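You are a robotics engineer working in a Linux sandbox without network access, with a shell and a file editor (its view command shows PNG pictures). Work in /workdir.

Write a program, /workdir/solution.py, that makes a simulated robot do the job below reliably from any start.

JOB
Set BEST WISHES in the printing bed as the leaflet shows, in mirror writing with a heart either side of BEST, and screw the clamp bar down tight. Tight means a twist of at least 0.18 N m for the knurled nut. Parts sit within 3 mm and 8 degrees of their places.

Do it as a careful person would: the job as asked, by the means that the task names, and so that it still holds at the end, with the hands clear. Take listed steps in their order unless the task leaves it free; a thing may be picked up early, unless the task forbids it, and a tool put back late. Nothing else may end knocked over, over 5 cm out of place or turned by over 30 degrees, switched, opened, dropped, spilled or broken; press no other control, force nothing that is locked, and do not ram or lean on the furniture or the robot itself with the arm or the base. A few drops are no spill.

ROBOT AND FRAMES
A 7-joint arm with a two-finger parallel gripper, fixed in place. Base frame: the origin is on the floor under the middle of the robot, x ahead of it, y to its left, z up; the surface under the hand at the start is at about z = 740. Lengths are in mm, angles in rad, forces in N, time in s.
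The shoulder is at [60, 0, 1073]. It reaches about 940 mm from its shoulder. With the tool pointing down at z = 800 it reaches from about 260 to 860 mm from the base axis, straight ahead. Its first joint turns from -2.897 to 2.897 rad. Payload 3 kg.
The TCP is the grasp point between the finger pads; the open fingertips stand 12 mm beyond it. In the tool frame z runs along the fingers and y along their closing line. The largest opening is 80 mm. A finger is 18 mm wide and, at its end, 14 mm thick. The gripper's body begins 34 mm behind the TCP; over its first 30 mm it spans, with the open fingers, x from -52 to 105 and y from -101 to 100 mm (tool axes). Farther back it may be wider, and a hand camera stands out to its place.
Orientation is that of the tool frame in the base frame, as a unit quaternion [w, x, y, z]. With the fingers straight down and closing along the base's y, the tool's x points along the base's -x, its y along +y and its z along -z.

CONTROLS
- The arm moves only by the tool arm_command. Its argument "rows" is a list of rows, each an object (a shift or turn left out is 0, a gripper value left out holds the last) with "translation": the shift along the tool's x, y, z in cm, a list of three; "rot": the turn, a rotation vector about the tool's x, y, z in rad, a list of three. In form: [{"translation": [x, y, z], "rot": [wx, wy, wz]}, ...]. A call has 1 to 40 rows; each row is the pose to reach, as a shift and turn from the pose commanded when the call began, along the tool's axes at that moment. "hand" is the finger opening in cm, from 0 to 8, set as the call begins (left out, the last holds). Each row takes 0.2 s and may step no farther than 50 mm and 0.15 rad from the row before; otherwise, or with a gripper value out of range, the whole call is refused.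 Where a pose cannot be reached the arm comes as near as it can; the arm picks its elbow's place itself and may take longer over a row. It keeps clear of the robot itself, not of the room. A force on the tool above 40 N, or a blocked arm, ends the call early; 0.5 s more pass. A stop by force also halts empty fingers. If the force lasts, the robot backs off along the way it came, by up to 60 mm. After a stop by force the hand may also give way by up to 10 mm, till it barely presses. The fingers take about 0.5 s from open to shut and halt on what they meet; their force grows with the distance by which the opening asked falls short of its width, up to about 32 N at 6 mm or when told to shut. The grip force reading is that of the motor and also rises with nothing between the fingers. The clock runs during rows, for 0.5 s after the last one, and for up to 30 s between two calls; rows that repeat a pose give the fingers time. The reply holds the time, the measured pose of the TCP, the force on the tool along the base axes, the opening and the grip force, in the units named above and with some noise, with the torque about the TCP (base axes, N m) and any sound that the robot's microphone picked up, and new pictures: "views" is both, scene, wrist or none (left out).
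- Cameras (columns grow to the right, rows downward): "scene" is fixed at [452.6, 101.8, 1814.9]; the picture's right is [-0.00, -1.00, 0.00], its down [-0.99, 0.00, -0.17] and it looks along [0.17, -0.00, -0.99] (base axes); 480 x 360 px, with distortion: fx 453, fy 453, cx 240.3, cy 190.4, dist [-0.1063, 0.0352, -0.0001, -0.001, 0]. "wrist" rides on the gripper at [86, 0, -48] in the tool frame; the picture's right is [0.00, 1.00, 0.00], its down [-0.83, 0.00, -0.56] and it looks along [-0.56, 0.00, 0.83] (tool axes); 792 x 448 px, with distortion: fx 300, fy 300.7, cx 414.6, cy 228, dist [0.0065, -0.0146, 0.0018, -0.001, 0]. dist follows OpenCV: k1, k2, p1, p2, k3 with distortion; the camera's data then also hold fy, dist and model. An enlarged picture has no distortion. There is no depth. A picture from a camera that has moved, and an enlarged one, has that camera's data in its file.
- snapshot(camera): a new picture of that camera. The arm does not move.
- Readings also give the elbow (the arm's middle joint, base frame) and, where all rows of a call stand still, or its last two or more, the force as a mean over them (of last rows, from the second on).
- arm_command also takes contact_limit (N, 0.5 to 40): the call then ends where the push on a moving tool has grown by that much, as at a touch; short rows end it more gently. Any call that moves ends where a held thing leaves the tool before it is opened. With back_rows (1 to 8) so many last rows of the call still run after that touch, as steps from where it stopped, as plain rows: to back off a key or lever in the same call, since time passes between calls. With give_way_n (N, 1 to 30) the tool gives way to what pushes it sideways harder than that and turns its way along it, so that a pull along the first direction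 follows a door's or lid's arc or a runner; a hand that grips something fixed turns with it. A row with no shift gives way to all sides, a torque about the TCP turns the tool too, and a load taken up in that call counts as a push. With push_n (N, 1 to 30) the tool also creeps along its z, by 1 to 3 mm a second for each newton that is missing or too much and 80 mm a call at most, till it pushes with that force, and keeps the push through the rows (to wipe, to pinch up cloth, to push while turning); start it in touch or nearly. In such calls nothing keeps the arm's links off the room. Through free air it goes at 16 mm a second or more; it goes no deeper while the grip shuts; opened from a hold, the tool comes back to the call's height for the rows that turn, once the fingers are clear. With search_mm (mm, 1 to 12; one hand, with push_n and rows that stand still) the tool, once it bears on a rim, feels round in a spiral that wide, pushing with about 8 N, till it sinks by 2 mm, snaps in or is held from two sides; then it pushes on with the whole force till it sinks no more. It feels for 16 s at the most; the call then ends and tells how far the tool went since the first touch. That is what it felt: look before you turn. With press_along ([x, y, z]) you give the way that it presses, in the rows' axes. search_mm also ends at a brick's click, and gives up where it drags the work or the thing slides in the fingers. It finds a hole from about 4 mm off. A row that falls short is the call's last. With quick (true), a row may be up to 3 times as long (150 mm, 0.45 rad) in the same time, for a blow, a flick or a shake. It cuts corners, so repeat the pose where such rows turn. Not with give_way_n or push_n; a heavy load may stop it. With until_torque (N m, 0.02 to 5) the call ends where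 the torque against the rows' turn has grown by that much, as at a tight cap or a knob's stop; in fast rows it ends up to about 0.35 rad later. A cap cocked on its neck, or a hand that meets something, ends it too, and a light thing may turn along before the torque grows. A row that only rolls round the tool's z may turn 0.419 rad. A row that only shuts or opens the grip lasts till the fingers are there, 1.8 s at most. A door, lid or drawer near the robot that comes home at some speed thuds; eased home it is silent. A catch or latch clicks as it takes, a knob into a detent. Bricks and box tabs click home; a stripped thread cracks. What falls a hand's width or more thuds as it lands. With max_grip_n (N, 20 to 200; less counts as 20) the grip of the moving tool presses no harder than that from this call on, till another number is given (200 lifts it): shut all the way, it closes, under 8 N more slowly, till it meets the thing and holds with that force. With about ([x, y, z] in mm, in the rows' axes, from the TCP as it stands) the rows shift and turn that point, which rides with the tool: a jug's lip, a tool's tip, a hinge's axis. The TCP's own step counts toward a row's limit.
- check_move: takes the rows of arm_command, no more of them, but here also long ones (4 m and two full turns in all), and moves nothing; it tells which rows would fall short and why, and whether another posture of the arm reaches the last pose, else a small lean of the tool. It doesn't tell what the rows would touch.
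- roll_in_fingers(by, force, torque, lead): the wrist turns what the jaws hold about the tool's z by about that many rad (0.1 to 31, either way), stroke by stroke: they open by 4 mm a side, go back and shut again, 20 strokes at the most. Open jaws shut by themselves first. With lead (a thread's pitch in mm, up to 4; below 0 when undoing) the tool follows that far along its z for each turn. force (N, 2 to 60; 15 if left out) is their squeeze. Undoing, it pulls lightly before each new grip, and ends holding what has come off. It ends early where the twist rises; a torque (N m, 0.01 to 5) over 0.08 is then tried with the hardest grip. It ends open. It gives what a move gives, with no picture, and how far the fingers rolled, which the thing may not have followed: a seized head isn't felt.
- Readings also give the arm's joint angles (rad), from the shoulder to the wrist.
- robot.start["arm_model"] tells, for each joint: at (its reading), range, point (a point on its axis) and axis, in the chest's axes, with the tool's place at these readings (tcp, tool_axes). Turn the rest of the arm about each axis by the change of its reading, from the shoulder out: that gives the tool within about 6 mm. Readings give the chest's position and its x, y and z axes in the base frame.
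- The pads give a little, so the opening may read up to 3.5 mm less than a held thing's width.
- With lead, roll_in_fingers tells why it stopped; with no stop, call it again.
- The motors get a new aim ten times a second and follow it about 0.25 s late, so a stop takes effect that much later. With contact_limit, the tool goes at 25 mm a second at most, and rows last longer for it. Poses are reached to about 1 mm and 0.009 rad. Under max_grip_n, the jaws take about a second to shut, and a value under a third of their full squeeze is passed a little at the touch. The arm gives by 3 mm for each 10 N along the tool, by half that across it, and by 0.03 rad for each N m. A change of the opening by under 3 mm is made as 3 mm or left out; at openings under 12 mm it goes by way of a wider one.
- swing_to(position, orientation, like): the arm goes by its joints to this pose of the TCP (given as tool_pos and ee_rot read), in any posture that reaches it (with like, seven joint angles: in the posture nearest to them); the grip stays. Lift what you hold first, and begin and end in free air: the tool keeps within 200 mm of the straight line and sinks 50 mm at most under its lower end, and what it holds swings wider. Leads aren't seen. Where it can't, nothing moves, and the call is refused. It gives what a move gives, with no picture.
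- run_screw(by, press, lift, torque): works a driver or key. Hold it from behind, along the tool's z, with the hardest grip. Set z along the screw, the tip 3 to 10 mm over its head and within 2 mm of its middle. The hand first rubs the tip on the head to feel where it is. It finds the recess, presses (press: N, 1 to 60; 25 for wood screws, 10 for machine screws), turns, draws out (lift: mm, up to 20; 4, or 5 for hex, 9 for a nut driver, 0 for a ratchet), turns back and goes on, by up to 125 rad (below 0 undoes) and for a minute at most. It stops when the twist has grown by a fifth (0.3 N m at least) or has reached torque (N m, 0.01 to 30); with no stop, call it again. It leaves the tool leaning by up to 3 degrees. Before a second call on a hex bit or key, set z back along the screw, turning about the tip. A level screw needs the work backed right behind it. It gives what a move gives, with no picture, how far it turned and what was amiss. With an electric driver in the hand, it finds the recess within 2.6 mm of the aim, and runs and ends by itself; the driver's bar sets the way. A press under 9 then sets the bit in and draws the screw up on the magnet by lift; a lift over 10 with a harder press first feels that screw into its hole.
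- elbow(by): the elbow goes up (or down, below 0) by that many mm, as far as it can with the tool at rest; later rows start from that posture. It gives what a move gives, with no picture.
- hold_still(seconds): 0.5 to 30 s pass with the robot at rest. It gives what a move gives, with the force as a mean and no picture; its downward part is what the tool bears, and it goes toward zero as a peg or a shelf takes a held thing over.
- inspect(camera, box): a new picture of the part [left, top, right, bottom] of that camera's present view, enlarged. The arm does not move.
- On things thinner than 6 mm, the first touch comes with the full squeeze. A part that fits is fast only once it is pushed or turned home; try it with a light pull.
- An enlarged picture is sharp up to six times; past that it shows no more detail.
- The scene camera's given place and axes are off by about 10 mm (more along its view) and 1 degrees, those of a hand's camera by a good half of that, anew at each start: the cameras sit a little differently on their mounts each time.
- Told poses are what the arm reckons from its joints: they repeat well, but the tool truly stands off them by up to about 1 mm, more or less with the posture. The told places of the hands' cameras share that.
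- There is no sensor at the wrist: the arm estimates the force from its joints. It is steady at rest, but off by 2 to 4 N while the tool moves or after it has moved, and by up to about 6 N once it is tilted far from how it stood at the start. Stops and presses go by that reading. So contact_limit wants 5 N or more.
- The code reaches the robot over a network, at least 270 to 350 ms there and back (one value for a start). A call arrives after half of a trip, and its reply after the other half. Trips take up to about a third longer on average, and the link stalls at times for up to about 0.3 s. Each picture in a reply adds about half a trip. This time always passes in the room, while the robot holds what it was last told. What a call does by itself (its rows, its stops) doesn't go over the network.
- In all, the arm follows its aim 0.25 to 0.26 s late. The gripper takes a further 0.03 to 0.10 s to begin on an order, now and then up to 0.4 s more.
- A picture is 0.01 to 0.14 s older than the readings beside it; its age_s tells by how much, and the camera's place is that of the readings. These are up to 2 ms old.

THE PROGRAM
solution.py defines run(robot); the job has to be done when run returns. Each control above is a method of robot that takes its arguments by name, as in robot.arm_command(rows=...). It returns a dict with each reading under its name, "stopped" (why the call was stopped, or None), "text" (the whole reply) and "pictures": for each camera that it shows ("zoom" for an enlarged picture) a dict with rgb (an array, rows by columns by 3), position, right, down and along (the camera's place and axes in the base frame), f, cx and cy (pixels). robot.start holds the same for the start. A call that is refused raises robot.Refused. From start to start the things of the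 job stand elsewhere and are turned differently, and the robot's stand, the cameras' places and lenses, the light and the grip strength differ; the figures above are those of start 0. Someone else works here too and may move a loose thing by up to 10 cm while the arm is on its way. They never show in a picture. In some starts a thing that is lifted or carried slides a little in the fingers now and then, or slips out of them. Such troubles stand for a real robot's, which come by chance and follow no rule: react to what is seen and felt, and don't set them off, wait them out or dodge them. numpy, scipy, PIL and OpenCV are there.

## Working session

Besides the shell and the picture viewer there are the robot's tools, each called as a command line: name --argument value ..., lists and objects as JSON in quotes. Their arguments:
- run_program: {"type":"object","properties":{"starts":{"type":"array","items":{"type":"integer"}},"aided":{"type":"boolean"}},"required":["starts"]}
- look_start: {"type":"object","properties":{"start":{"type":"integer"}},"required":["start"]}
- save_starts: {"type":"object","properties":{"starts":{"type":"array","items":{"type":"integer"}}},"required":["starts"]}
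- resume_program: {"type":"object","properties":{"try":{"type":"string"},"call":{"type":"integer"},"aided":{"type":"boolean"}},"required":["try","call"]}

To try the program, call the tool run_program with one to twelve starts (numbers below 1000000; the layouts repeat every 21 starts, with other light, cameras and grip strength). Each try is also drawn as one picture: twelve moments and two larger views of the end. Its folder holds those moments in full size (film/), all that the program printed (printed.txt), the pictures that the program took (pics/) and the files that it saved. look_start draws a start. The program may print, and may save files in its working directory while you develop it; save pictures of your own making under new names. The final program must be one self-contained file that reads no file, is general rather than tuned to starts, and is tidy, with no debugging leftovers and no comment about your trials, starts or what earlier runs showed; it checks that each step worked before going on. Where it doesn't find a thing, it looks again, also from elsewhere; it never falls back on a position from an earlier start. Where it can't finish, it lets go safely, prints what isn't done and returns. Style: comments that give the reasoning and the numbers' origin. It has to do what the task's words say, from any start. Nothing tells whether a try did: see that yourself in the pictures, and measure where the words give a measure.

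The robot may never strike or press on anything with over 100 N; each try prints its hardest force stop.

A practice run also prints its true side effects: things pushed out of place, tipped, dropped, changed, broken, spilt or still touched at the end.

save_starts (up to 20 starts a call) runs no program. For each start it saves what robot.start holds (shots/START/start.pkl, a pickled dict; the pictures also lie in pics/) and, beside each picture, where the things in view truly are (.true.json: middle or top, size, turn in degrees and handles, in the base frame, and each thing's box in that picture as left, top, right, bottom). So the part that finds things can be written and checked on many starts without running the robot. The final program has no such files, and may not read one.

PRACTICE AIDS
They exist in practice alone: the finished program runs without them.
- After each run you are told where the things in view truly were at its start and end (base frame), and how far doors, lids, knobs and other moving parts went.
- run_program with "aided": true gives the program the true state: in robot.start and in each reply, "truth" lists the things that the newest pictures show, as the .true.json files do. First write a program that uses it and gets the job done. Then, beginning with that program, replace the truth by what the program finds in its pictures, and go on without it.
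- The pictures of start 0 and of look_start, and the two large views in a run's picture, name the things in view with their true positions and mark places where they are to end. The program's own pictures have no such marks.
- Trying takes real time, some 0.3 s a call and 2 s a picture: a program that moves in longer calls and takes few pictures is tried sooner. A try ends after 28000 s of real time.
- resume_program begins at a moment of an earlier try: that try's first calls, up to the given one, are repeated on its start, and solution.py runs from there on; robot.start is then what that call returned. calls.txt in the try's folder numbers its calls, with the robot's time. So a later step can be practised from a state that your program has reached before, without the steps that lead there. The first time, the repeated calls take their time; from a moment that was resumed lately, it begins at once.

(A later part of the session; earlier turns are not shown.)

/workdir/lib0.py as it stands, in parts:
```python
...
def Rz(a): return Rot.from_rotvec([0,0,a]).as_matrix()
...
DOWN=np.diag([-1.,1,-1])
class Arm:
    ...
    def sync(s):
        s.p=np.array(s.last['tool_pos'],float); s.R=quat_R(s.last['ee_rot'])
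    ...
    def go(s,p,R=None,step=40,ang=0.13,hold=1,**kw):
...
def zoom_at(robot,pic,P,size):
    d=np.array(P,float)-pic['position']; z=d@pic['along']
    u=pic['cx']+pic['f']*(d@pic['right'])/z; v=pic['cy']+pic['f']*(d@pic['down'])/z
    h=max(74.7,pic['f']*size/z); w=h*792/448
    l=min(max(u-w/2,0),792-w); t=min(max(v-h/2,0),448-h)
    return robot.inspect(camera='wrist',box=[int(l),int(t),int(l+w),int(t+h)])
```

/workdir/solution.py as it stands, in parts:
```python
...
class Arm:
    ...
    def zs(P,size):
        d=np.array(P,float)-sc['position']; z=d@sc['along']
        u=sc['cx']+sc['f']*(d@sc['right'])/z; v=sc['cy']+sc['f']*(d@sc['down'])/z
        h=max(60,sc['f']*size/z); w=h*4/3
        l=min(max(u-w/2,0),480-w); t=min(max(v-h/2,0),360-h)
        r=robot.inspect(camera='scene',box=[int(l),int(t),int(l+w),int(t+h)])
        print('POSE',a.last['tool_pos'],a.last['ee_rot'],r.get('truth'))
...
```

View /workdir/tmp/a.png

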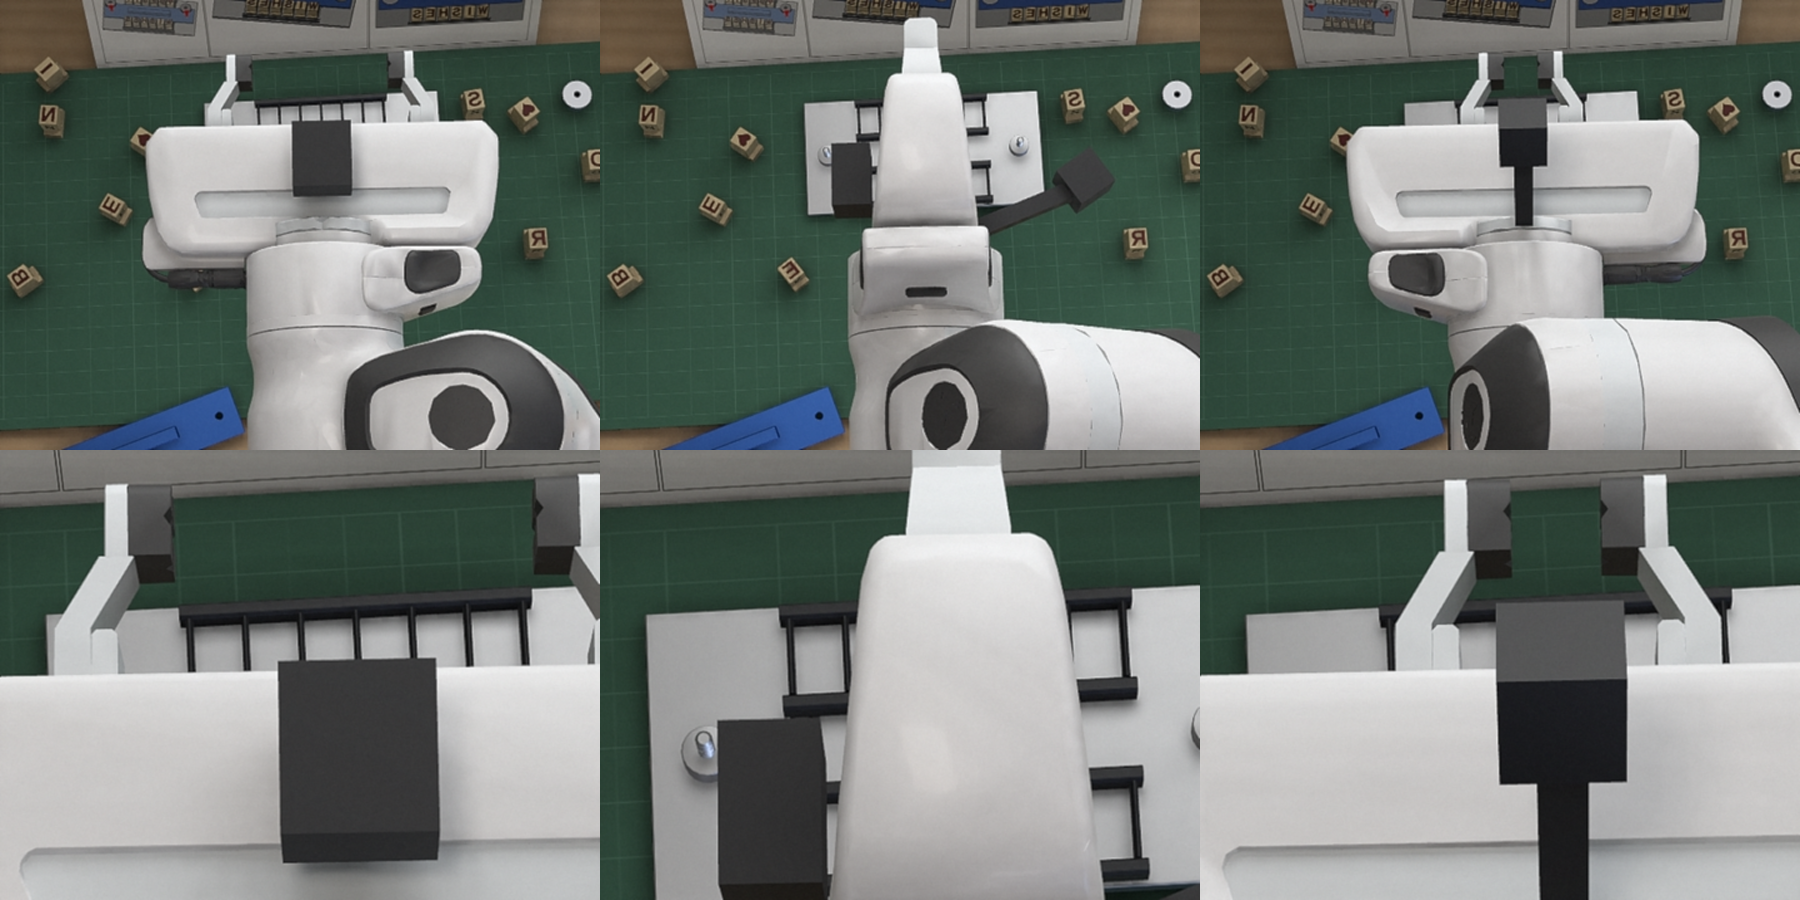

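```bash
cd /workdir; mkdir -p src; cat > src/a_geom.py <<'E'
import itertools
import math

import cv2
import numpy as np
from scipy.optimize import linear_sum_assignment
from scipy.spatial.transform import Rotation

# ---------------------------------------------------------------------------
# Poses: 4 x 4 matrices, mm and rad, in the base frame unless named otherwise.
# ---------------------------------------------------------------------------

X, Y, Z = np.eye(3)


def turn(vector):
    """Rotation matrix of a rotation vector."""
    return cv2.Rodrigues(np.asarray(vector, float))[0]


def turn_vector(matrix):
    return Rotation.from_matrix(matrix[:3, :3]).as_rotvec()


def pose(place=(0, 0, 0), axes=None):
    out = np.eye(4)
    out[:3, 3] = place
    if axes is not None:
        out[:3, :3] = axes
    return out


def inverse(frame):
    return pose(-frame[:3, :3].T @ frame[:3, 3], frame[:3, :3].T)


def carry(frame, points):
    """Points given in a frame, as seen from outside it."""
    return np.asarray(points, float) @ frame[:3, :3].T + frame[:3, 3]


def shifted(frame, by):
    return pose(frame[:3, 3] + by, frame[:3, :3])


def nudged(frame, step):
    """The frame shifted by step[:3] and turned about its own origin by step[3:]."""
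    return pose(frame[:3, 3] + step[:3], turn(step[3:]) @ frame[:3, :3])


def apart(a, b):
    """Distance and angle between two poses."""
    cosine = (np.trace(a[:3, :3].T @ b[:3, :3]) - 1) / 2
    return np.linalg.norm(a[:3, 3] - b[:3, 3]), math.acos(np.clip(cosine, -1, 1))


def unit(vectors):
    vectors = np.asarray(vectors, float)
    return vectors / np.maximum(np.linalg.norm(vectors, axis=-1, keepdims=True), 1e-12)


def heading(vector):
    return math.atan2(vector[1], vector[0])


def level(angle):
    return np.array([math.cos(angle), math.sin(angle), 0.0])


def wrap(angle):
    return (angle + math.pi) % (2 * math.pi) - math.pi


def grid(*axes):
    return np.array(list(itertools.product(*axes)), float)


class Shape:
    """A rigid thing as a union of convex prisms, for drawing its edges and casting rays."""

    def __init__(self, prisms):
        sides = max(len(outline) for outline, *_ in prisms) + 2
        self.planes = np.zeros((len(prisms), sides, 4))
        self.planes[:, :, 3] = -1e6          # padding: a plane that holds everything
        self.stuff = np.array([prism[4] for prism in prisms])
        self.corners, edges = [], []
        for index, (outline, low, high, axis, _) in enumerate(prisms):
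            outline = np.asarray(outline, float)
            count = len(outline)
            ends = [np.roll(np.c_[np.full(count, h), outline], axis, axis=1) for h in (low, high)]
            along = np.eye(3)[axis]
            normals = unit(np.cross(np.roll(ends[0], -1, axis=0) - ends[0], along))
            self.planes[index, :count] = np.c_[normals, -np.sum(normals * ends[0], axis=1)]
            self.planes[index, count:count + 2] = [[*-along, low], [*along, -high]]
            self.corners.append(np.vstack(ends))
            for i in range(count):
                j = (i + 1) % count
                edges += [(ends[0][i], ends[0][j], normals[i], -along),
                          (ends[1][i], ends[1][j], normals[i], along),
                          (ends[0][i], ends[1][i], normals[i - 1], normals[i])]
        self.edges = np.array(edges)
        self.points = np.vstack(self.corners)
        self.middle = (self.points.min(axis=0) + self.points.max(axis=0)) / 2
        self.radius = np.linalg.norm(self.points - self.middle, axis=1).max()

    def cast(self, eye, targets):
        """Along rays from eye (0) through targets (1): where the first prism is met, and which."""
        rays = (targets - eye).astype(np.float32)
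        rate = np.einsum("nk,sfk->nsf", rays, self.planes[..., :3].astype(np.float32))
        rate[np.abs(rate) < 1e-9] = 1e-9
        at = -(self.planes[..., :3] @ eye + self.planes[..., 3]).astype(np.float32) / rate
        enter = np.where(rate < 0, at, -np.inf).max(axis=2)
        leave = np.where(rate > 0, at, np.inf).min(axis=2)
        enter[(enter >= leave) | (leave < 0)] = np.inf
        first = enter.min(axis=1)
        return first, np.where(np.isfinite(first), enter.argmin(axis=1), -1)

    def distance(self, points):
        """Distance of points from the shape (a little short near corners), below 0 inside."""
        reach = np.einsum("nk,sfk->nsf", points, self.planes[..., :3]) + self.planes[..., 3]
        return reach.max(axis=2).min(axis=1)

    def outline(self, eye, spacing, creases):
        """Points and directions of the edges that show from eye: those between two different
        stuffs and, with creases, those between two faces of one stuff as well."""
        a, b, one, other = self.edges.transpose(1, 0, 2)
        faces = np.sum((eye - a) * one, axis=1) > 0, np.sum((eye - a) * other, axis=1) > 0
        sharp = np.sum(one * other, axis=1) < 0.8
        chosen = np.flatnonzero((faces[0] != faces[1]) | (faces[0] & sharp & creases))
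        counts = np.maximum(np.linalg.norm(b - a, axis=1)[chosen] // spacing, 1).astype(int)
        edge = np.repeat(chosen, counts)
        share = np.concatenate([(np.arange(n) + 0.5) / n for n in counts])
        points = a[edge] + share[:, None] * (b - a)[edge]
        along = unit(b - a)[edge]
        # Where two prisms meet, the edge lies on a face of the one that stands on the other.
        if not creases:
            foot = np.flatnonzero(faces[0] & faces[1] & sharp)
        across = 0.2 * unit(np.cross(along, points - eye))
        depth, hit = self.cast(eye, np.vstack([points, points + across, points - across]))
        count = len(points)
        seen = depth[:count] > 1 - 0.3 / np.linalg.norm(points - eye, axis=1)
        left, right = np.where(hit < 0, NOTHING, self.stuff[hit])[count:].reshape(2, count)
        keep = seen & ((left != right) | creases)
        self.last = edge[keep], share[keep]
        return points[keep], along[keep], left[keep], right[keep]


NOTHING, METAL, BLACK, WOOD, RUBBER, BLUE, PAPER = range(7)


def box(xs, ys, zs, stuff):
    return [(xs[0], ys[0]), (xs[1], ys[0]), (xs[1], ys[1]), (xs[0], ys[1])], zs[0], zs[1], 2, stuff


def disc(x, radius, zs, stuff, sides=24):
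    angles = np.arange(sides) * 2 * math.pi / sides
    return np.c_[x + radius * np.cos(angles), radius * np.sin(angles)], zs[0], zs[1], 2, stuff


def ridge(middle, width, zs, chamfer, ends, axis, stuff):
    """A bar along x (axis 0) or y (axis 1) with both upper edges chamfered."""
    w, (low, top) = width / 2, zs
    section = np.array([(-w, low), (w, low), (w, top - chamfer), (w - chamfer, top),
                        (chamfer - w, top), (-w, top - chamfer)]) + (middle, 0)
    return (section if axis == 0 else section[::-1, ::-1]), ends[0], ends[1], axis, stuff
E
cat > tmp/v0.py <<'E'
import sys,json; sys.path.insert(0,'/workdir/src')
from a_geom import *
from scipy.optimize import least_squares
def load(path):
    d=json.load(open(path+'.json')); d['rgb']=cv2.imread(path+'.png')[:,:,::-1].copy(); return d
class V:
    def __init__(s,pic):
        R=np.array([pic['right'],pic['down'],pic['along']]).T; u,_,vt=np.linalg.svd(R)
        s.told=pose(pic['position'],u@vt); s.f=pic['f']; s.c=np.array([pic['cx'],pic['cy']]); s.rgb=pic['rgb']
        s.img=cv2.GaussianBlur(np.sqrt(s.rgb.astype(np.float32)+4),(0,0),0.8)
    def cam(s,m): return s.told@pose(m[:3],turn(m[3:]))
    def proj(s,P,m):
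        q=carry(inverse(s.cam(m)),P); return q[:,:2]/q[:,2:]*s.f+s.c
    def search(s,uv,n,rng):
        k=np.arange(-rng,rng+1); t=np.c_[-n[:,1],n[:,0]]
        prof=0
        for o in(-2,0,2):
            g=(uv[:,None]+k[None,:,None]*n[:,None]+o*t[:,None]).astype(np.float32)
            prof=prof+cv2.remap(s.img,g[...,0],g[...,1],cv2.INTER_LINEAR,borderMode=cv2.BORDER_REPLICATE)/3
        g=np.linalg.norm(prof[:,2:]-prof[:,:-2],axis=2)
        w=g*np.exp(-0.5*(k[1:-1]/rng/0.8)**2)
        i=np.clip(w.argmax(1),1,len(k)-4); r=np.arange(len(i))
        a,b,c=g[r,i-1],g[r,i],g[r,i+1]
        off=k[1:-1][i]+np.clip(0.5*(a-c)/np.minimum(a-2*b+c,-1e-6),-1,1)
        return uv+off[:,None]*n,b
def fitgeo(views,make,g,T,m,free_g,free_T,free_m,rngs,creases=False,spacing=2,thr=0.5):
    g=dict(g)
    for rng in rngs:
        sh=make(g); obs=[]
        for v in views:
            eye=carry(inverse(T),v.cam(m)[:3,3])
            P,A,l,r=sh.outline(eye,spacing,creases); e,f=sh.last
            uv=v.proj(carry(T,P),m); t=unit(v.proj(carry(T,P+0.1*A),m)-uv); n=np.c_[-t[:,1],t[:,0]]
            h,w=v.rgb.shape[:2]
            ok=(uv[:,0]>3)&(uv[:,1]>3)&(uv[:,0]<w-4)&(uv[:,1]<h-4)
            sc=v.f/np.linalg.norm(eye)
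            q,st=v.search(uv[ok],n[ok],max(3,int(rng*sc)))
            k=st>thr
            obs.append((v,e[ok][k],f[ok][k],q[k],n[ok][k],sc))
        def unpack(x):
            gg=dict(g); gg.update(zip(free_g,x[:len(free_g)])); x=x[len(free_g):]
            d=np.zeros(6); d[free_T]=x[:len(free_T)]; mm=m.copy(); mm[free_m]+=x[len(free_T):]
            return gg,nudged(T,d),mm
        def res(x,sep=False):
            gg,TT,mm=unpack(x); s2=make(gg); out=[]
            for v,e,f,q,n,sc in obs:
                E=s2.edges[e]; P=E[:,0]+f[:,None]*(E[:,1]-E[:,0])
                out.append(np.sum((v.proj(carry(TT,P),mm)-q)*n,1)/sc)
            return out if sep else np.concatenate(out)
        x0=np.r_[[g[k] for k in free_g],np.zeros(len(free_T)+len(free_m))]
        s=least_squares(res,x0,loss='cauchy',f_scale=max(0.15,rng/6),x_scale='jac',max_nfev=12)
        g,T,m=unpack(s.x)
    print('med',[round(float(np.median(np.abs(r))),2) for r in res(np.r_[[g[k] for k in free_g],s.x[len(free_g):]*0],True)])
    return g,T,m
def overlay(v,sh,T,m,creases=True):
    im=v.rgb[:,:,::-1].copy(); eye=carry(inverse(T),v.cam(m)[:3,3])
    P=sh.outline(eye,0.7,creases)[0]
    for p in v.proj(carry(T,P),m):
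        if abs(p).max()<2000: cv2.circle(im,(int(p[0]*16),int(p[1]*16)),12,(0,0,255),-1,cv2.LINE_AA,4)
    return im
def mont(ims,cols,sc=1,name='tmp/a.png'):
    ims=[cv2.resize(i,None,fx=sc,fy=sc,interpolation=cv2.INTER_AREA) for i in ims]
    h=max(i.shape[0] for i in ims); w=max(i.shape[1] for i in ims)
    ims=[cv2.copyMakeBorder(i,0,h-i.shape[0],0,w-i.shape[1],0) for i in ims]
    while len(ims)%cols: ims.append(ims[0]*0)
    cv2.imwrite('/workdir/'+name,np.vstack([np.hstack(ims[i:i+cols]) for i in range(0,len(ims),cols)]))
E
cat > tmp/fitbed.py <<'E'
from v0 import *
import pickle
def make(g):
    p=[box((-110,110),(-54,54),(0,g['t']),METAL)]
    for s in(-1,1):
        for y in(g['yi'],g['yo']): p.append(ridge(s*y,g['rw'],(g['t'],g['rt']),g['rc'],(-g['rl'],g['rl']),0,BLACK))
        for i in range(7): p.append(ridge((i-3)*g['pitch'],g['dw'],(g['t'],g['dt']),g['dc'],sorted((s*g['yi'],s*g['yo'])),1,BLACK))
        p.append(disc(s*g['sx'],g['sr'],(g['t'],g['st']),WOOD)); p.append(disc(s*g['sx'],3,(g['st'],g['top']),RUBBER,12))
    return Shape(p)
g=dict(t=5,yi=15,yo=49,rw=6,rt=16,rc=1.5,rl=63,pitch=20,dw=2.4,dt=15,dc=0.8,sx=92,sr=9,st=14,top=31)
P='/workdir/runs/006_start0/pics/'
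vs=[V(load(P+n+'_zoom')) for n in('003','006','008','011','015','019')]
T=pose((776,98,748),turn(Z*np.radians(-88))); m=np.zeros(6)
plate=lambda g:Shape([box((-110,110),(-54,54),(0,g['t']),METAL)])
g,T,m=fitgeo(vs,plate,g,T,m,[],[0,1,5],[0,1,2,3,4,5],[8,8,6,4,3,2,1])
print(T[:3,3],m)
g,T,m=fitgeo(vs,make,g,T,m,['yi','yo','rl','pitch','sx'],[0,1,5],[],[3,3,2,2])
g,T,m=fitgeo(vs,make,g,T,m,['t','yi','yo','rl','pitch','sx','rw','rt','dw','dt','sr','st'],[0,1,5],[0,1,2,3,4,5],[2,1.5,1,1])
print({k:round(float(v),2) for k,v in g.items()},T[:3,3],m)
pickle.dump((g,T,m),open('/workdir/tmp/bed.pkl','wb'))
mont([overlay(v,make(g),T,m) for v in vs[:4]],2)
E
cd tmp && time python3 fitbed.py
```

```text
med [0.29, 0.5, 0.22, 0.07, 0.11, 0.09]
[775.63536243  97.84455019 748.        ] [ 3.16627353e+00 -1.01139583e+00 -6.76822311e+00 -3.41845159e-04
 -8.16110906e-03  8.59460629e-03]
med [0.32, 0.35, 0.33, 0.58, 0.4, 0.35]
med [0.1, 0.06, 0.13, 0.23, 0.11, 0.13]
{'t': 7.78, 'yi': 16.1, 'yo': 49.24, 'rw': 5.86, 'rt': 17.34, 'rc': 1.5, 'rl': 62.15, 'pitch': 19.63, 'dw': 2.24, 'dt': 16.67, 'dc': 0.8, 'sx': 89.56, 'sr': 8.98, 'st': 17.28, 'top': 31.0} [775.71998345  97.82346995 748.        ] [ 2.74191900e+00  3.89238211e-01 -9.60258666e+00 -2.73062970e-05
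 -6.50859110e-03  7.82345168e-03]
real	0m8.193s
user	0m11.534s
sys	0m0.591s
```

View /workdir/tmp/a.png

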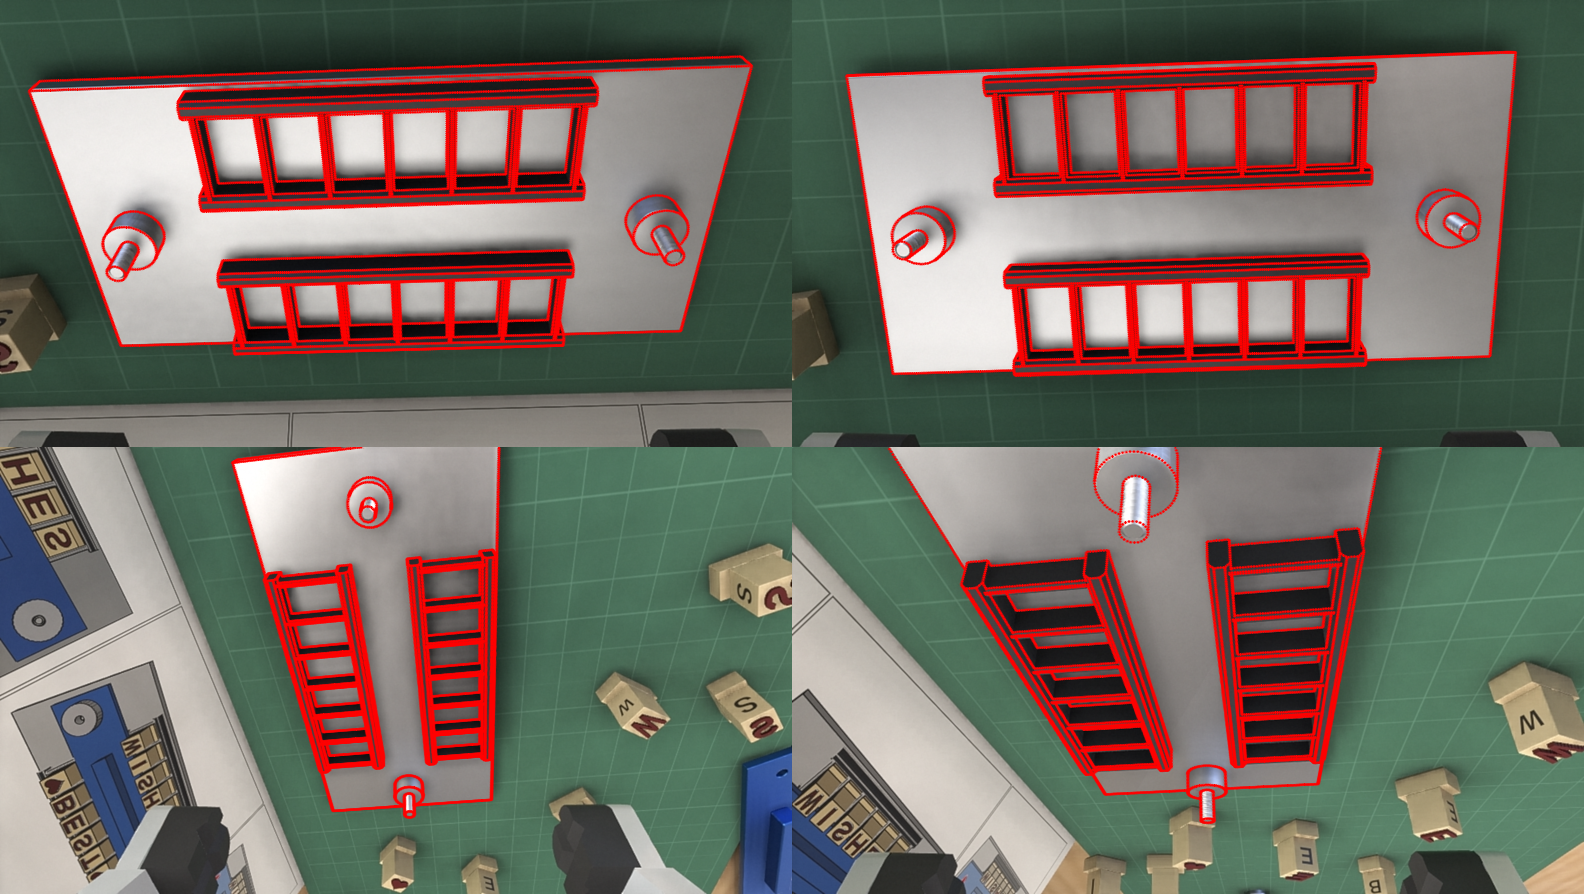

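```bash
cd /workdir/tmp; cat > fitbed2.py <<'E'
from v0 import *
import pickle
exec(open('fitbed.py').read().split("g=dict(t=5")[0])
g,T,m=pickle.load(open('/workdir/tmp/bed.pkl','rb'))
def make(g):
    p=[box((-110,110),(-54,54),(g['b'],g['t']),METAL)]
    for s in(-1,1):
        for y in(g['yi'],g['yo']): p.append(ridge(s*y,g['rw'],(g['t'],g['rt']),g['rc'],(-g['rl'],g['rl']),0,BLACK))
        for i in range(7): p.append(ridge((i-3)*g['pitch'],g['dw'],(g['t'],g['dt']),g['dc'],sorted((s*g['yi'],s*g['yo'])),1,BLACK))
        p.append(disc(s*g['sx'],g['sr'],(g['t'],g['st']),WOOD)); p.append(disc(s*g['sx'],3,(g['st'],g['top']-1),RUBBER,12)); p.append(disc(s*g['sx'],2,(g['st'],g['top']),BLUE,12))
    return Shape(p)
g['b']=2
P='/workdir/runs/006_start0/pics/'
vs=[V(load(P+n+'_zoom')) for n in('003','006','008','011','015','019')]
P='/workdir/runs/007_start0/pics/'
vs+=[V(load(P+n+'_zoom')) for n in('004','005','007','008','011','012','013','015','017')]
for it in range(3):
    for v in vs:
        import io,contextlib
        with contextlib.redirect_stdout(io.StringIO()):
            _,_,mm=fitgeo([v],make,g,T,m,[],[],[0,1,2] if v.f>1300 else [0,1,2,3,4,5],[1,.6] if it==0 else [.5])
        v.told=v.cam(mm)@inverse(pose(m[:3],turn(m[3:])))
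        if it==0: print((mm-m).round(3))
    g,T,m=fitgeo(vs,make,g,T,m,['b','yi','yo','rl','pitch','sx','rw','rt','dw','dt','sr','st','top','rc','dc'],[],[],[.8,.5])
    print({k:round(float(v),2) for k,v in g.items()})
mont([overlay(vs[i],make(g),T,m,False) for i in(6,7,8,13)],2)
E
time python3 fitbed2.py
```

```text
[-0.023  0.91   0.033  0.003  0.     0.   ]
[-0.152 -0.369  0.1   -0.002  0.     0.   ]
[ 0.397 -0.02   0.195 -0.    -0.001 -0.001]
[ 0.38  -0.039 -0.036  0.001 -0.002 -0.003]
[-0.393 -0.033  0.113  0.     0.001  0.001]
[ 0.138 -0.324 -0.138 -0.002 -0.    -0.001]
[ 0.194 -0.382  0.84   0.     0.     0.   ]
[ 0.276 -0.279  0.778  0.     0.     0.   ]
[ 0.143 -0.478  0.356  0.     0.     0.   ]
[ 0.312 -0.407 -1.347  0.     0.     0.   ]
[-0.32  -0.332  0.454  0.     0.     0.   ]
[-0.516 -0.206  0.647  0.     0.     0.   ]
[-0.441 -0.343  0.223  0.     0.     0.   ]
[-0.038  0.288  0.133  0.     0.     0.   ]
[ 0.018 -0.283 -1.163  0.     0.     0.   ]
med [0.05, 0.04, 0.16, 0.1, 0.1, 0.05, 0.08, 0.08, 0.09, 0.22, 0.02, 0.1, 0.03, 0.14, 0.04]
{'t': 7.78, 'yi': 16.1, 'yo': 49.21, 'rw': 5.8, 'rt': 17.63, 'rc': 1.76, 'rl': 62.17, 'pitch': 19.65, 'dw': 2.68, 'dt': 24.06, 'dc': 8.56, 'sx': 89.5, 'sr': 9.01, 'st': 17.34, 'top': 30.61, 'b': 1.01}
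med [0.04, 0.04, 0.16, 0.09, 0.1, 0.05, 0.09, 0.1, 0.03, 0.16, 0.02, 0.08, 0.02, 0.12, 0.03]
{'t': 7.78, 'yi': 16.1, 'yo': 49.2, 'rw': 5.78, 'rt': 17.68, 'rc': 1.79, 'rl': 62.16, 'pitch': 19.65, 'dw': 3.47, 'dt': 23.92, 'dc': 9.16, 'sx': 89.48, 'sr': 9.02, 'st': 17.35, 'top': 30.62, 'b': 1.01}Traceback (most recent call last):
  File "/workdir/tmp/fitbed2.py", line 24, in <module>
    g,T,m=fitgeo(vs,make,g,T,m,['b','yi','yo','rl','pitch','sx','rw','rt','dw','dt','sr','st','top','rc','dc'],[],[],[.8,.5])
          ~~~~~~^^^^^^^^^^^^^^^^^^^^^^^^^^^^^^^^^^^^^^^^^^^^^^^^^^^^^^^^^^^^^^^^^^^^^^^^^^^^^^^^^^^^^^^^^^^^^^^^^^^^^^^^^^^^^
  File "/workdir/tmp/v0.py", line 37, in fitgeo
    q,st=v.search(uv[ok],n[ok],max(3,int(rng*sc)))
         ~~~~~~~~^^^^^^^^^^^^^^^^^^^^^^^^^^^^^^^^^
  File "/workdir/tmp/v0.py", line 19, in search
    prof=prof+cv2.remap(s.img,g[...,0],g[...,1],cv2.INTER_LINEAR,borderMode=cv2.BORDER_REPLICATE)/3
              ~~~~~~~~~^^^^^^^^^^^^^^^^^^^^^^^^^^^^^^^^^^^^^^^^^^^^^^^^^^^^^^^^^^^^^^^^^^^^^^^^^^
cv2.error: OpenCV(4.12.0) /io/opencv/modules/imgproc/src/imgwarp.cpp:1703: error: (-215:Assertion failed) !_map1.empty() in function 'remap'


real	0m18.164s
user	0m19.730s
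sys	0m0.733s
```

View /workdir/tmp/a.png

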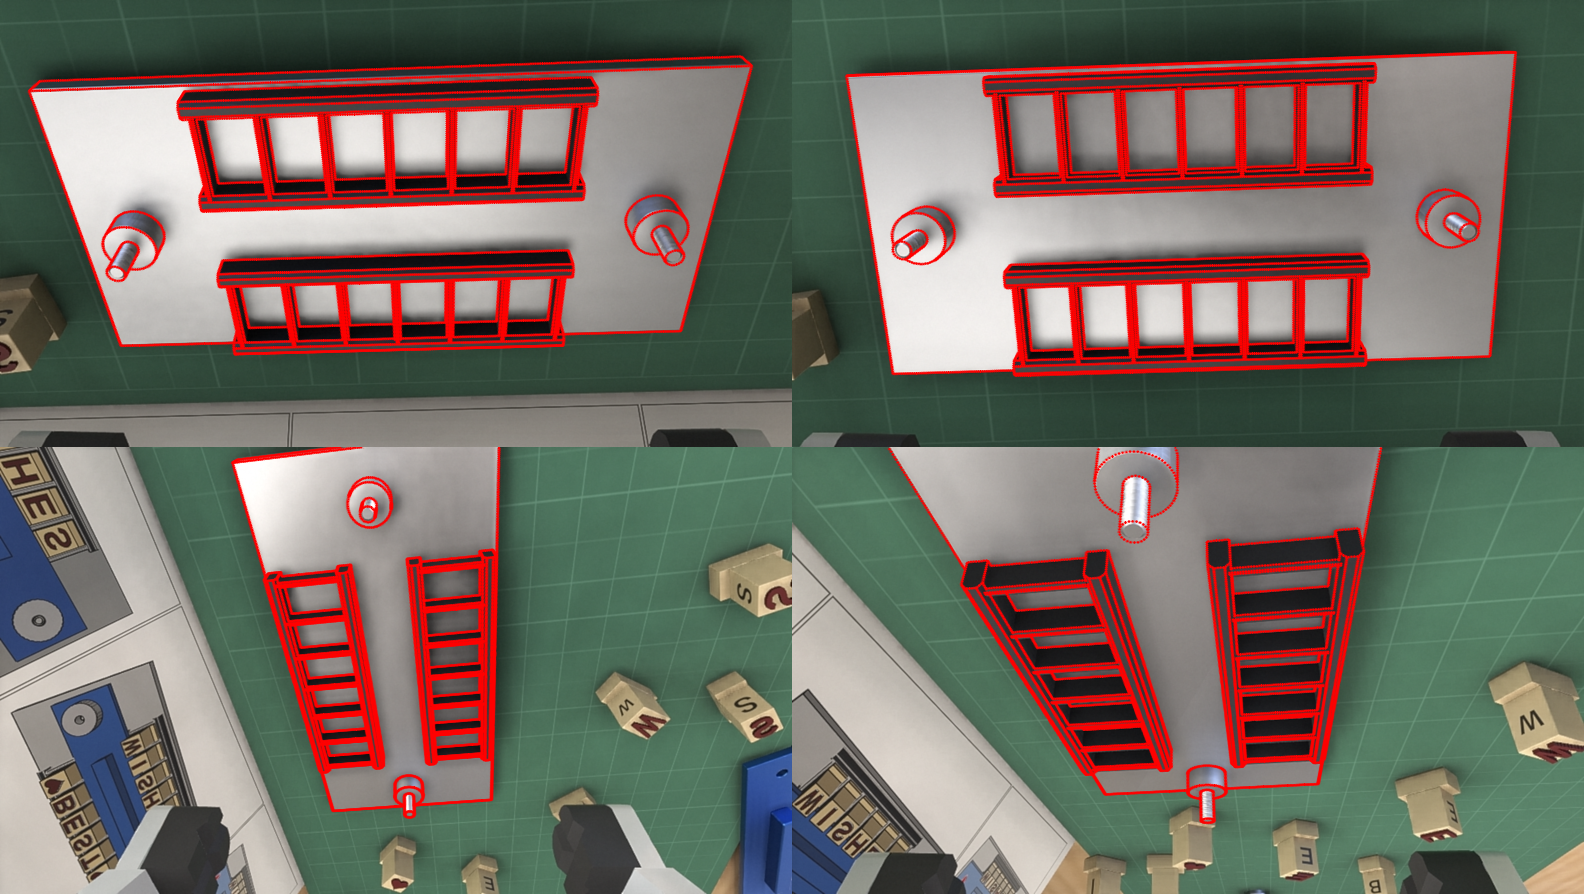

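```bash
cd /workdir/tmp; sed -i "s/,'top','rc','dc'\]/,'top','rc']/" fitbed2.py; python3 fitbed2.py | tail -1; cp a.png b.png; cat > fitrest.py <<'E'
from v0 import *
import pickle
_,T,m=pickle.load(open('/workdir/tmp/bed.pkl','rb'))
P='/workdir/runs/006_start0/pics/'
ims=[]
def blk(g): return Shape([box((-g['x'],g['x']),(-g['fy'],g['fy']),(0,g['fz']),WOOD),box((-g['x'],g['x']),(-g['by'],g['by']),(g['fz'],g['bz']),WOOD)])
g=dict(x=8,fy=13,fz=8,by=9,bz=30)
vs=[V(load(P+n+'_zoom')) for n in('043','045','048','052')]
T=pose((662,219,748),turn(Z*np.radians(-52)))
g,T,_=fitgeo(vs,blk,g,T,m,[],[0,1,2,5],[],[3,2,1.5],True,1,0.25)
g,T,_=fitgeo(vs,blk,g,T,m,list(g),[0,1,2,5],[],[1.5,1],True,1,0.25)
for it in range(2):
  for v in vs:
    _,_,mm=fitgeo([v],blk,g,T,m,[],[],[0,1],[1,.6],True,1,0.25); v.told=v.cam(mm)@inverse(pose(m[:3],turn(m[3:])))
  g,T,_=fitgeo(vs,blk,g,T,m,list(g),[0,1,2,5],[],[.8,.5],True,1,0.25)
print({k:round(float(v),2) for k,v in g.items()},T[:3,3]); ims+=[overlay(v,blk(g),T,m) for v in vs[:2]]
def nut(g): return Shape([disc(0,g['cr'],(0,g['cz']),METAL),disc(0,g['r'],(g['cz'],g['z']),METAL),disc(0,g['h'],(g['z']-1,g['z']+.01),BLACK)])
g=dict(cr=8,cz=4,r=13,z=14,h=3.3)
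vs=[V(load(P+n+'_zoom')) for n in('038','040')]
T=pose((745,468,748))
g,T,_=fitgeo(vs,nut,g,T,m,[],[0,1,2],[],[3,2,1.5],True,1,0.25)
g,T,_=fitgeo(vs,nut,g,T,m,['cr','cz','r','h'],[0,1,2],[],[1.5,1,.5],True,1,0.25)
print({k:round(float(v),2) for k,v in g.items()},T[:3,3]); ims+=[overlay(v,nut(g),T,m) for v in vs[:2]]
def bar(g): return Shape([box((-g['x'],g['x']),(-g['y'],g['y']),(0,g['t']),BLUE),box((-g['rx'],g['rx']),(-g['ry'],g['ry']),(g['t'],g['z']),BLUE)]+[disc(s*g['hx'],g['hr'],(g['t']-1,g['t']+.01),BLACK,12) for s in(-1,1)])
g=dict(x=106,y=22,t=5,rx=50,ry=5,z=17,hx=89.5,hr=3.7)
vs=[V(load(P+n+'_zoom')) for n in('028','031','034')]
T=pose((503,280,746),turn(Z*np.radians(-70)))
g,T,_=fitgeo(vs,bar,g,T,m,[],[0,1,2,3,4,5],[],[8,6,4,3,2,1.5],True,1,0.25)
g,T,_=fitgeo(vs,bar,g,T,m,list(g),[0,1,2,3,4,5],[],[2,1.5,1,.7],True,1,0.25)
print({k:round(float(v),2) for k,v in g.items()},T[:3,3],T[:3,2]); ims+=[overlay(v,bar(g),T,m) for v in vs[:2]]
mont(ims,2,.9)
E
python3 fitrest.py | grep -v ^med
```

```text
{'t': 7.78, 'yi': 16.09, 'yo': 49.2, 'rw': 5.78, 'rt': 17.76, 'rc': 1.91, 'rl': 62.17, 'pitch': 19.62, 'dw': 2.29, 'dt': 16.76, 'dc': 0.8, 'sx': 89.49, 'sr': 9.02, 'st': 17.31, 'top': 30.61, 'b': 1.02}
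{'x': 8.07, 'fy': 13.09, 'fz': 9.08, 'by': 9.04, 'bz': 29.25} [662.06083849 219.14075202 748.67229991]
{'cr': 8.23, 'cz': 3.9, 'r': 13.19, 'z': 14.0, 'h': 3.33} [744.74407087 467.9394434  748.05800272]
{'x': 106.3, 'y': 21.87, 't': 4.12, 'rx': 49.46, 'ry': 5.62, 'z': 15.48, 'hx': 89.44, 'hr': 3.58} [503.44334598 279.78519397 746.14382885] [-0.11506631 -0.00858535  0.99332071]
```

View /workdir/tmp/a.png

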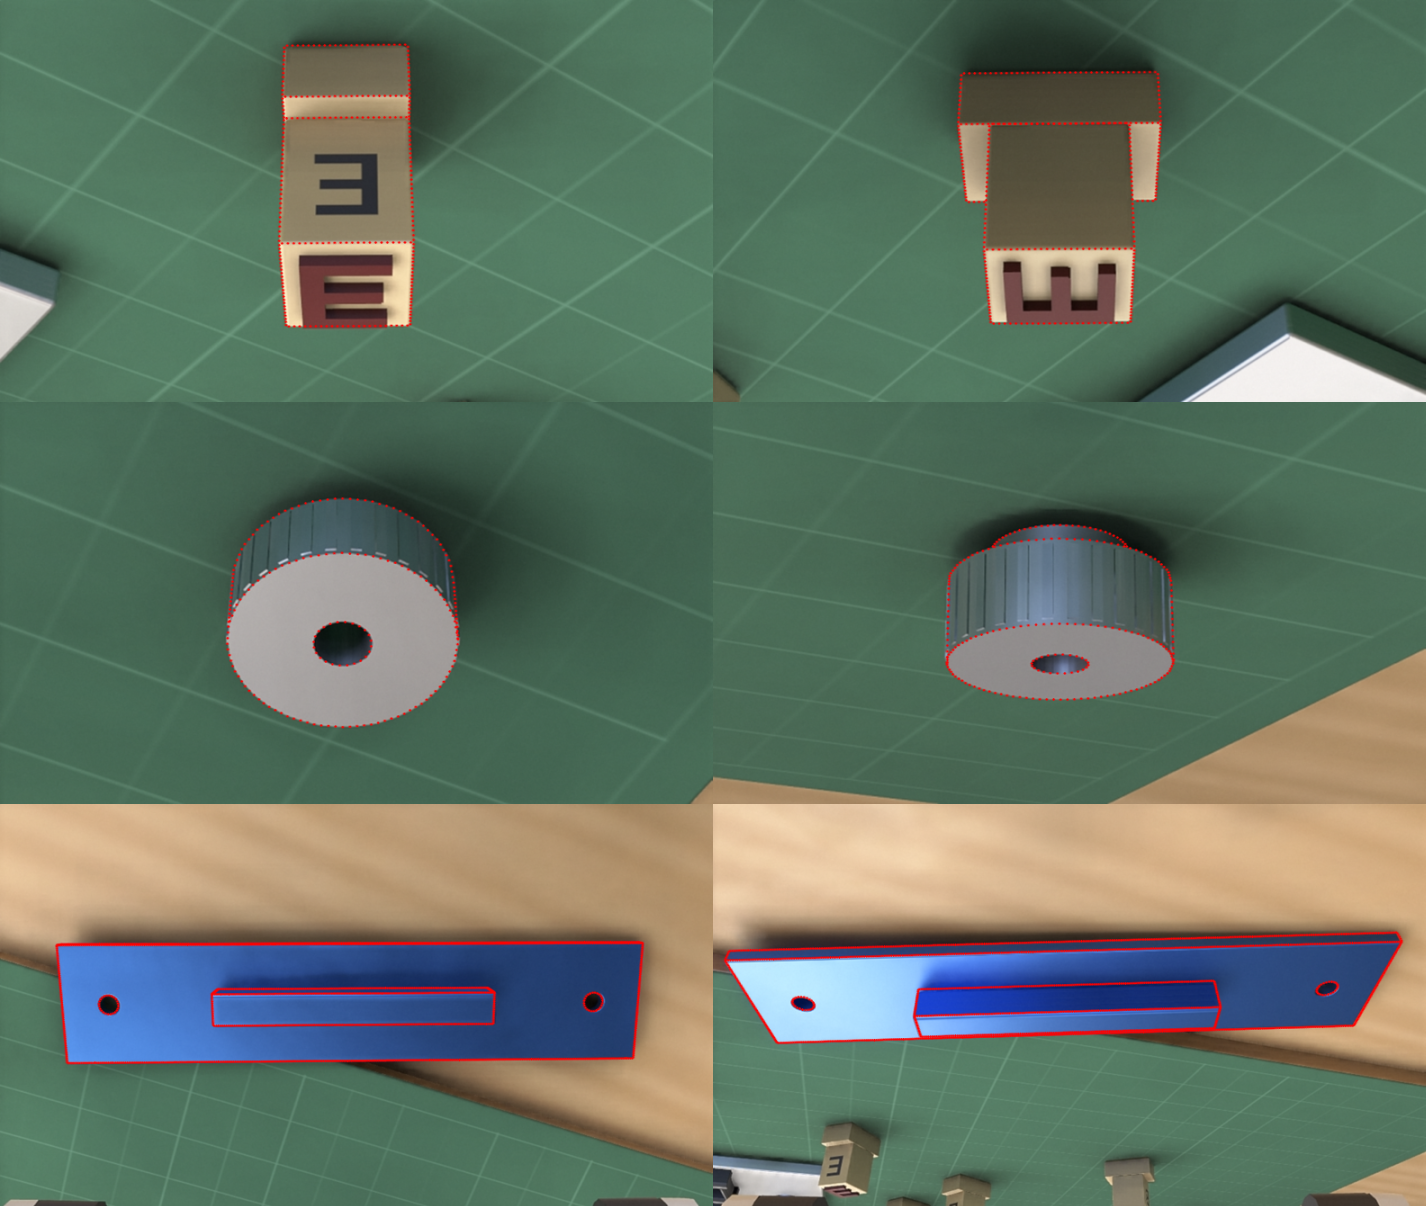

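```bash
cd /workdir
cat lib0.py > solution.py; cat >> solution.py <<'E'
def run(robot):
    a=Arm(robot)
    def mv(p,R=None,**kw):
        a.sync(); return a.go(p,R,**kw)
    def rel(d,w=(0,0,0)):
        p0=np.array(a.last['tool_pos'])
        a.last=robot.arm_command(rows=[dict(translation=[x/10 for x in d],rot=list(w))])
        print('rel',d,w,(np.array(a.last['tool_pos'])-p0).round(2),a.last['ee_rot'],a.last['force'])
    def zoom(P,size): return zoom_at(robot,a.last['pictures']['wrist'],P,size)
    bed=np.array([775.72,97.82,748]); yaw=np.radians(-88.0); Rb=Rz(yaw)
    e=np.array([662.06,219.14,748+25]); Re=Rz(np.radians(-52))@np.diag([1.,-1,-1])
    mv(e+[0,0,60],Re,hand=3.2); mv(e+[0,0,60],Re)
    for d in ([0,0,0],[0,0,0],[.3,0,0],[.3,0,0],[-.3,0,0],[-.3,0,0],[0,.5,0],[0,-.5,0],[1,1,0],[-1,-1,0]): rel(d)
    for w in (.005,.005,-.005,-.005): rel([0,0,0],[0,0,w])
    mv(e+[0,0,25],Re,views='wrist'); zoom(e-[0,0,8],70)
    mv(e,Re,contact_limit=8,views='wrist'); zoom(e-[0,0,8],50)
    mv(e,Re,hand=0,hold=3,views='wrist'); print(a.last['text']); zoom(e-[0,0,8],50)
    mv(e+[0,0,55],Re,views='wrist'); zoom(e+[0,0,47],50)
    pk=bed+Rb@[9.81,32.65,8+25]; Rp=Rb@np.diag([1.,-1,-1])
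    mv(pk+[0,0,50],Rp); mv(pk+[0,0,16],Rp); mv(pk+[0,0,16],Rp,views='wrist'); zoom(pk,50); zoom(pk,110)
    mv(pk-[0,0,2],Rp,contact_limit=7,step=5,views='wrist'); zoom(pk,50)
    mv(a.last['tool_pos'],Rp,hand=2.6,hold=3); mv(pk+[0,0,50],Rp,views='wrist'); zoom(pk,70)
    # bar
    Rbar=Rot.from_rotvec(np.cross([0,0,1],[-0.115,-0.0086,0.9933])).as_matrix()@Rz(np.radians(-70))
    g=np.array([503.44,279.79,745.6])+Rbar@[0,0,19.5]; Rg=Rbar@np.diag([1.,-1,-1])
    mv(g+Rbar@[0,0,70],Rg,hand=3); mv(g+Rbar@[0,0,25],Rg); mv(g,Rg,contact_limit=8,step=5); mv(g,Rg,hand=0,hold=3); print(a.last['text'])
    mv(g+[0,0,75],Rg,views='wrist')
    pk=bed+[0,0,18+19.5]
    mv(pk+[0,0,55],Rp); mv(pk+[0,0,27],Rp); mv(pk+[0,0,27],Rp,views='wrist'); zoom(pk,130); zoom(pk+Rb@[89,0,0],60)
    mv(pk-[0,0,2],Rp,contact_limit=7,step=5,views='wrist')
    mv(a.last['tool_pos'],Rp,hand=1.6,hold=3); mv(pk+[0,0,60],Rp,views='wrist')
    # nut
    n=np.array([825,-140,748+14.5]); Rn=Rz(-0.18)@DOWN
    mv(n+[-20,0,80],Rn,hand=4,views='wrist'); zoom(n,60); mv(n+[0,0,20],Rn); mv(n,Rn,contact_limit=8,step=5); mv(n,Rn,hand=0,hold=3); print(a.last['text'])
    mv(n+[-20,0,70],Rn)
    st=bed+Rb@[89.4,0,31+14.5]
    mv(st+[0,0,30],Rn); mv(st+[0,0,5],Rn); mv(st+[0,0,5],Rn,views='wrist'); zoom(st-[0,0,15],50)
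    mv(st-[0,0,6],Rn,contact_limit=6,step=2,views='wrist'); zoom(st-[0,0,15],50)
    for i in range(4):
        a.last=robot.roll_in_fingers(by=31,force=15,torque=0.25,lead=1.0); print(a.last['text'])
        a.last=robot.snapshot(camera='wrist')|{k:v for k,v in a.last.items() if k!='pictures'}; zoom(st-[0,0,15],50)
E
```

```text
(no output)
```

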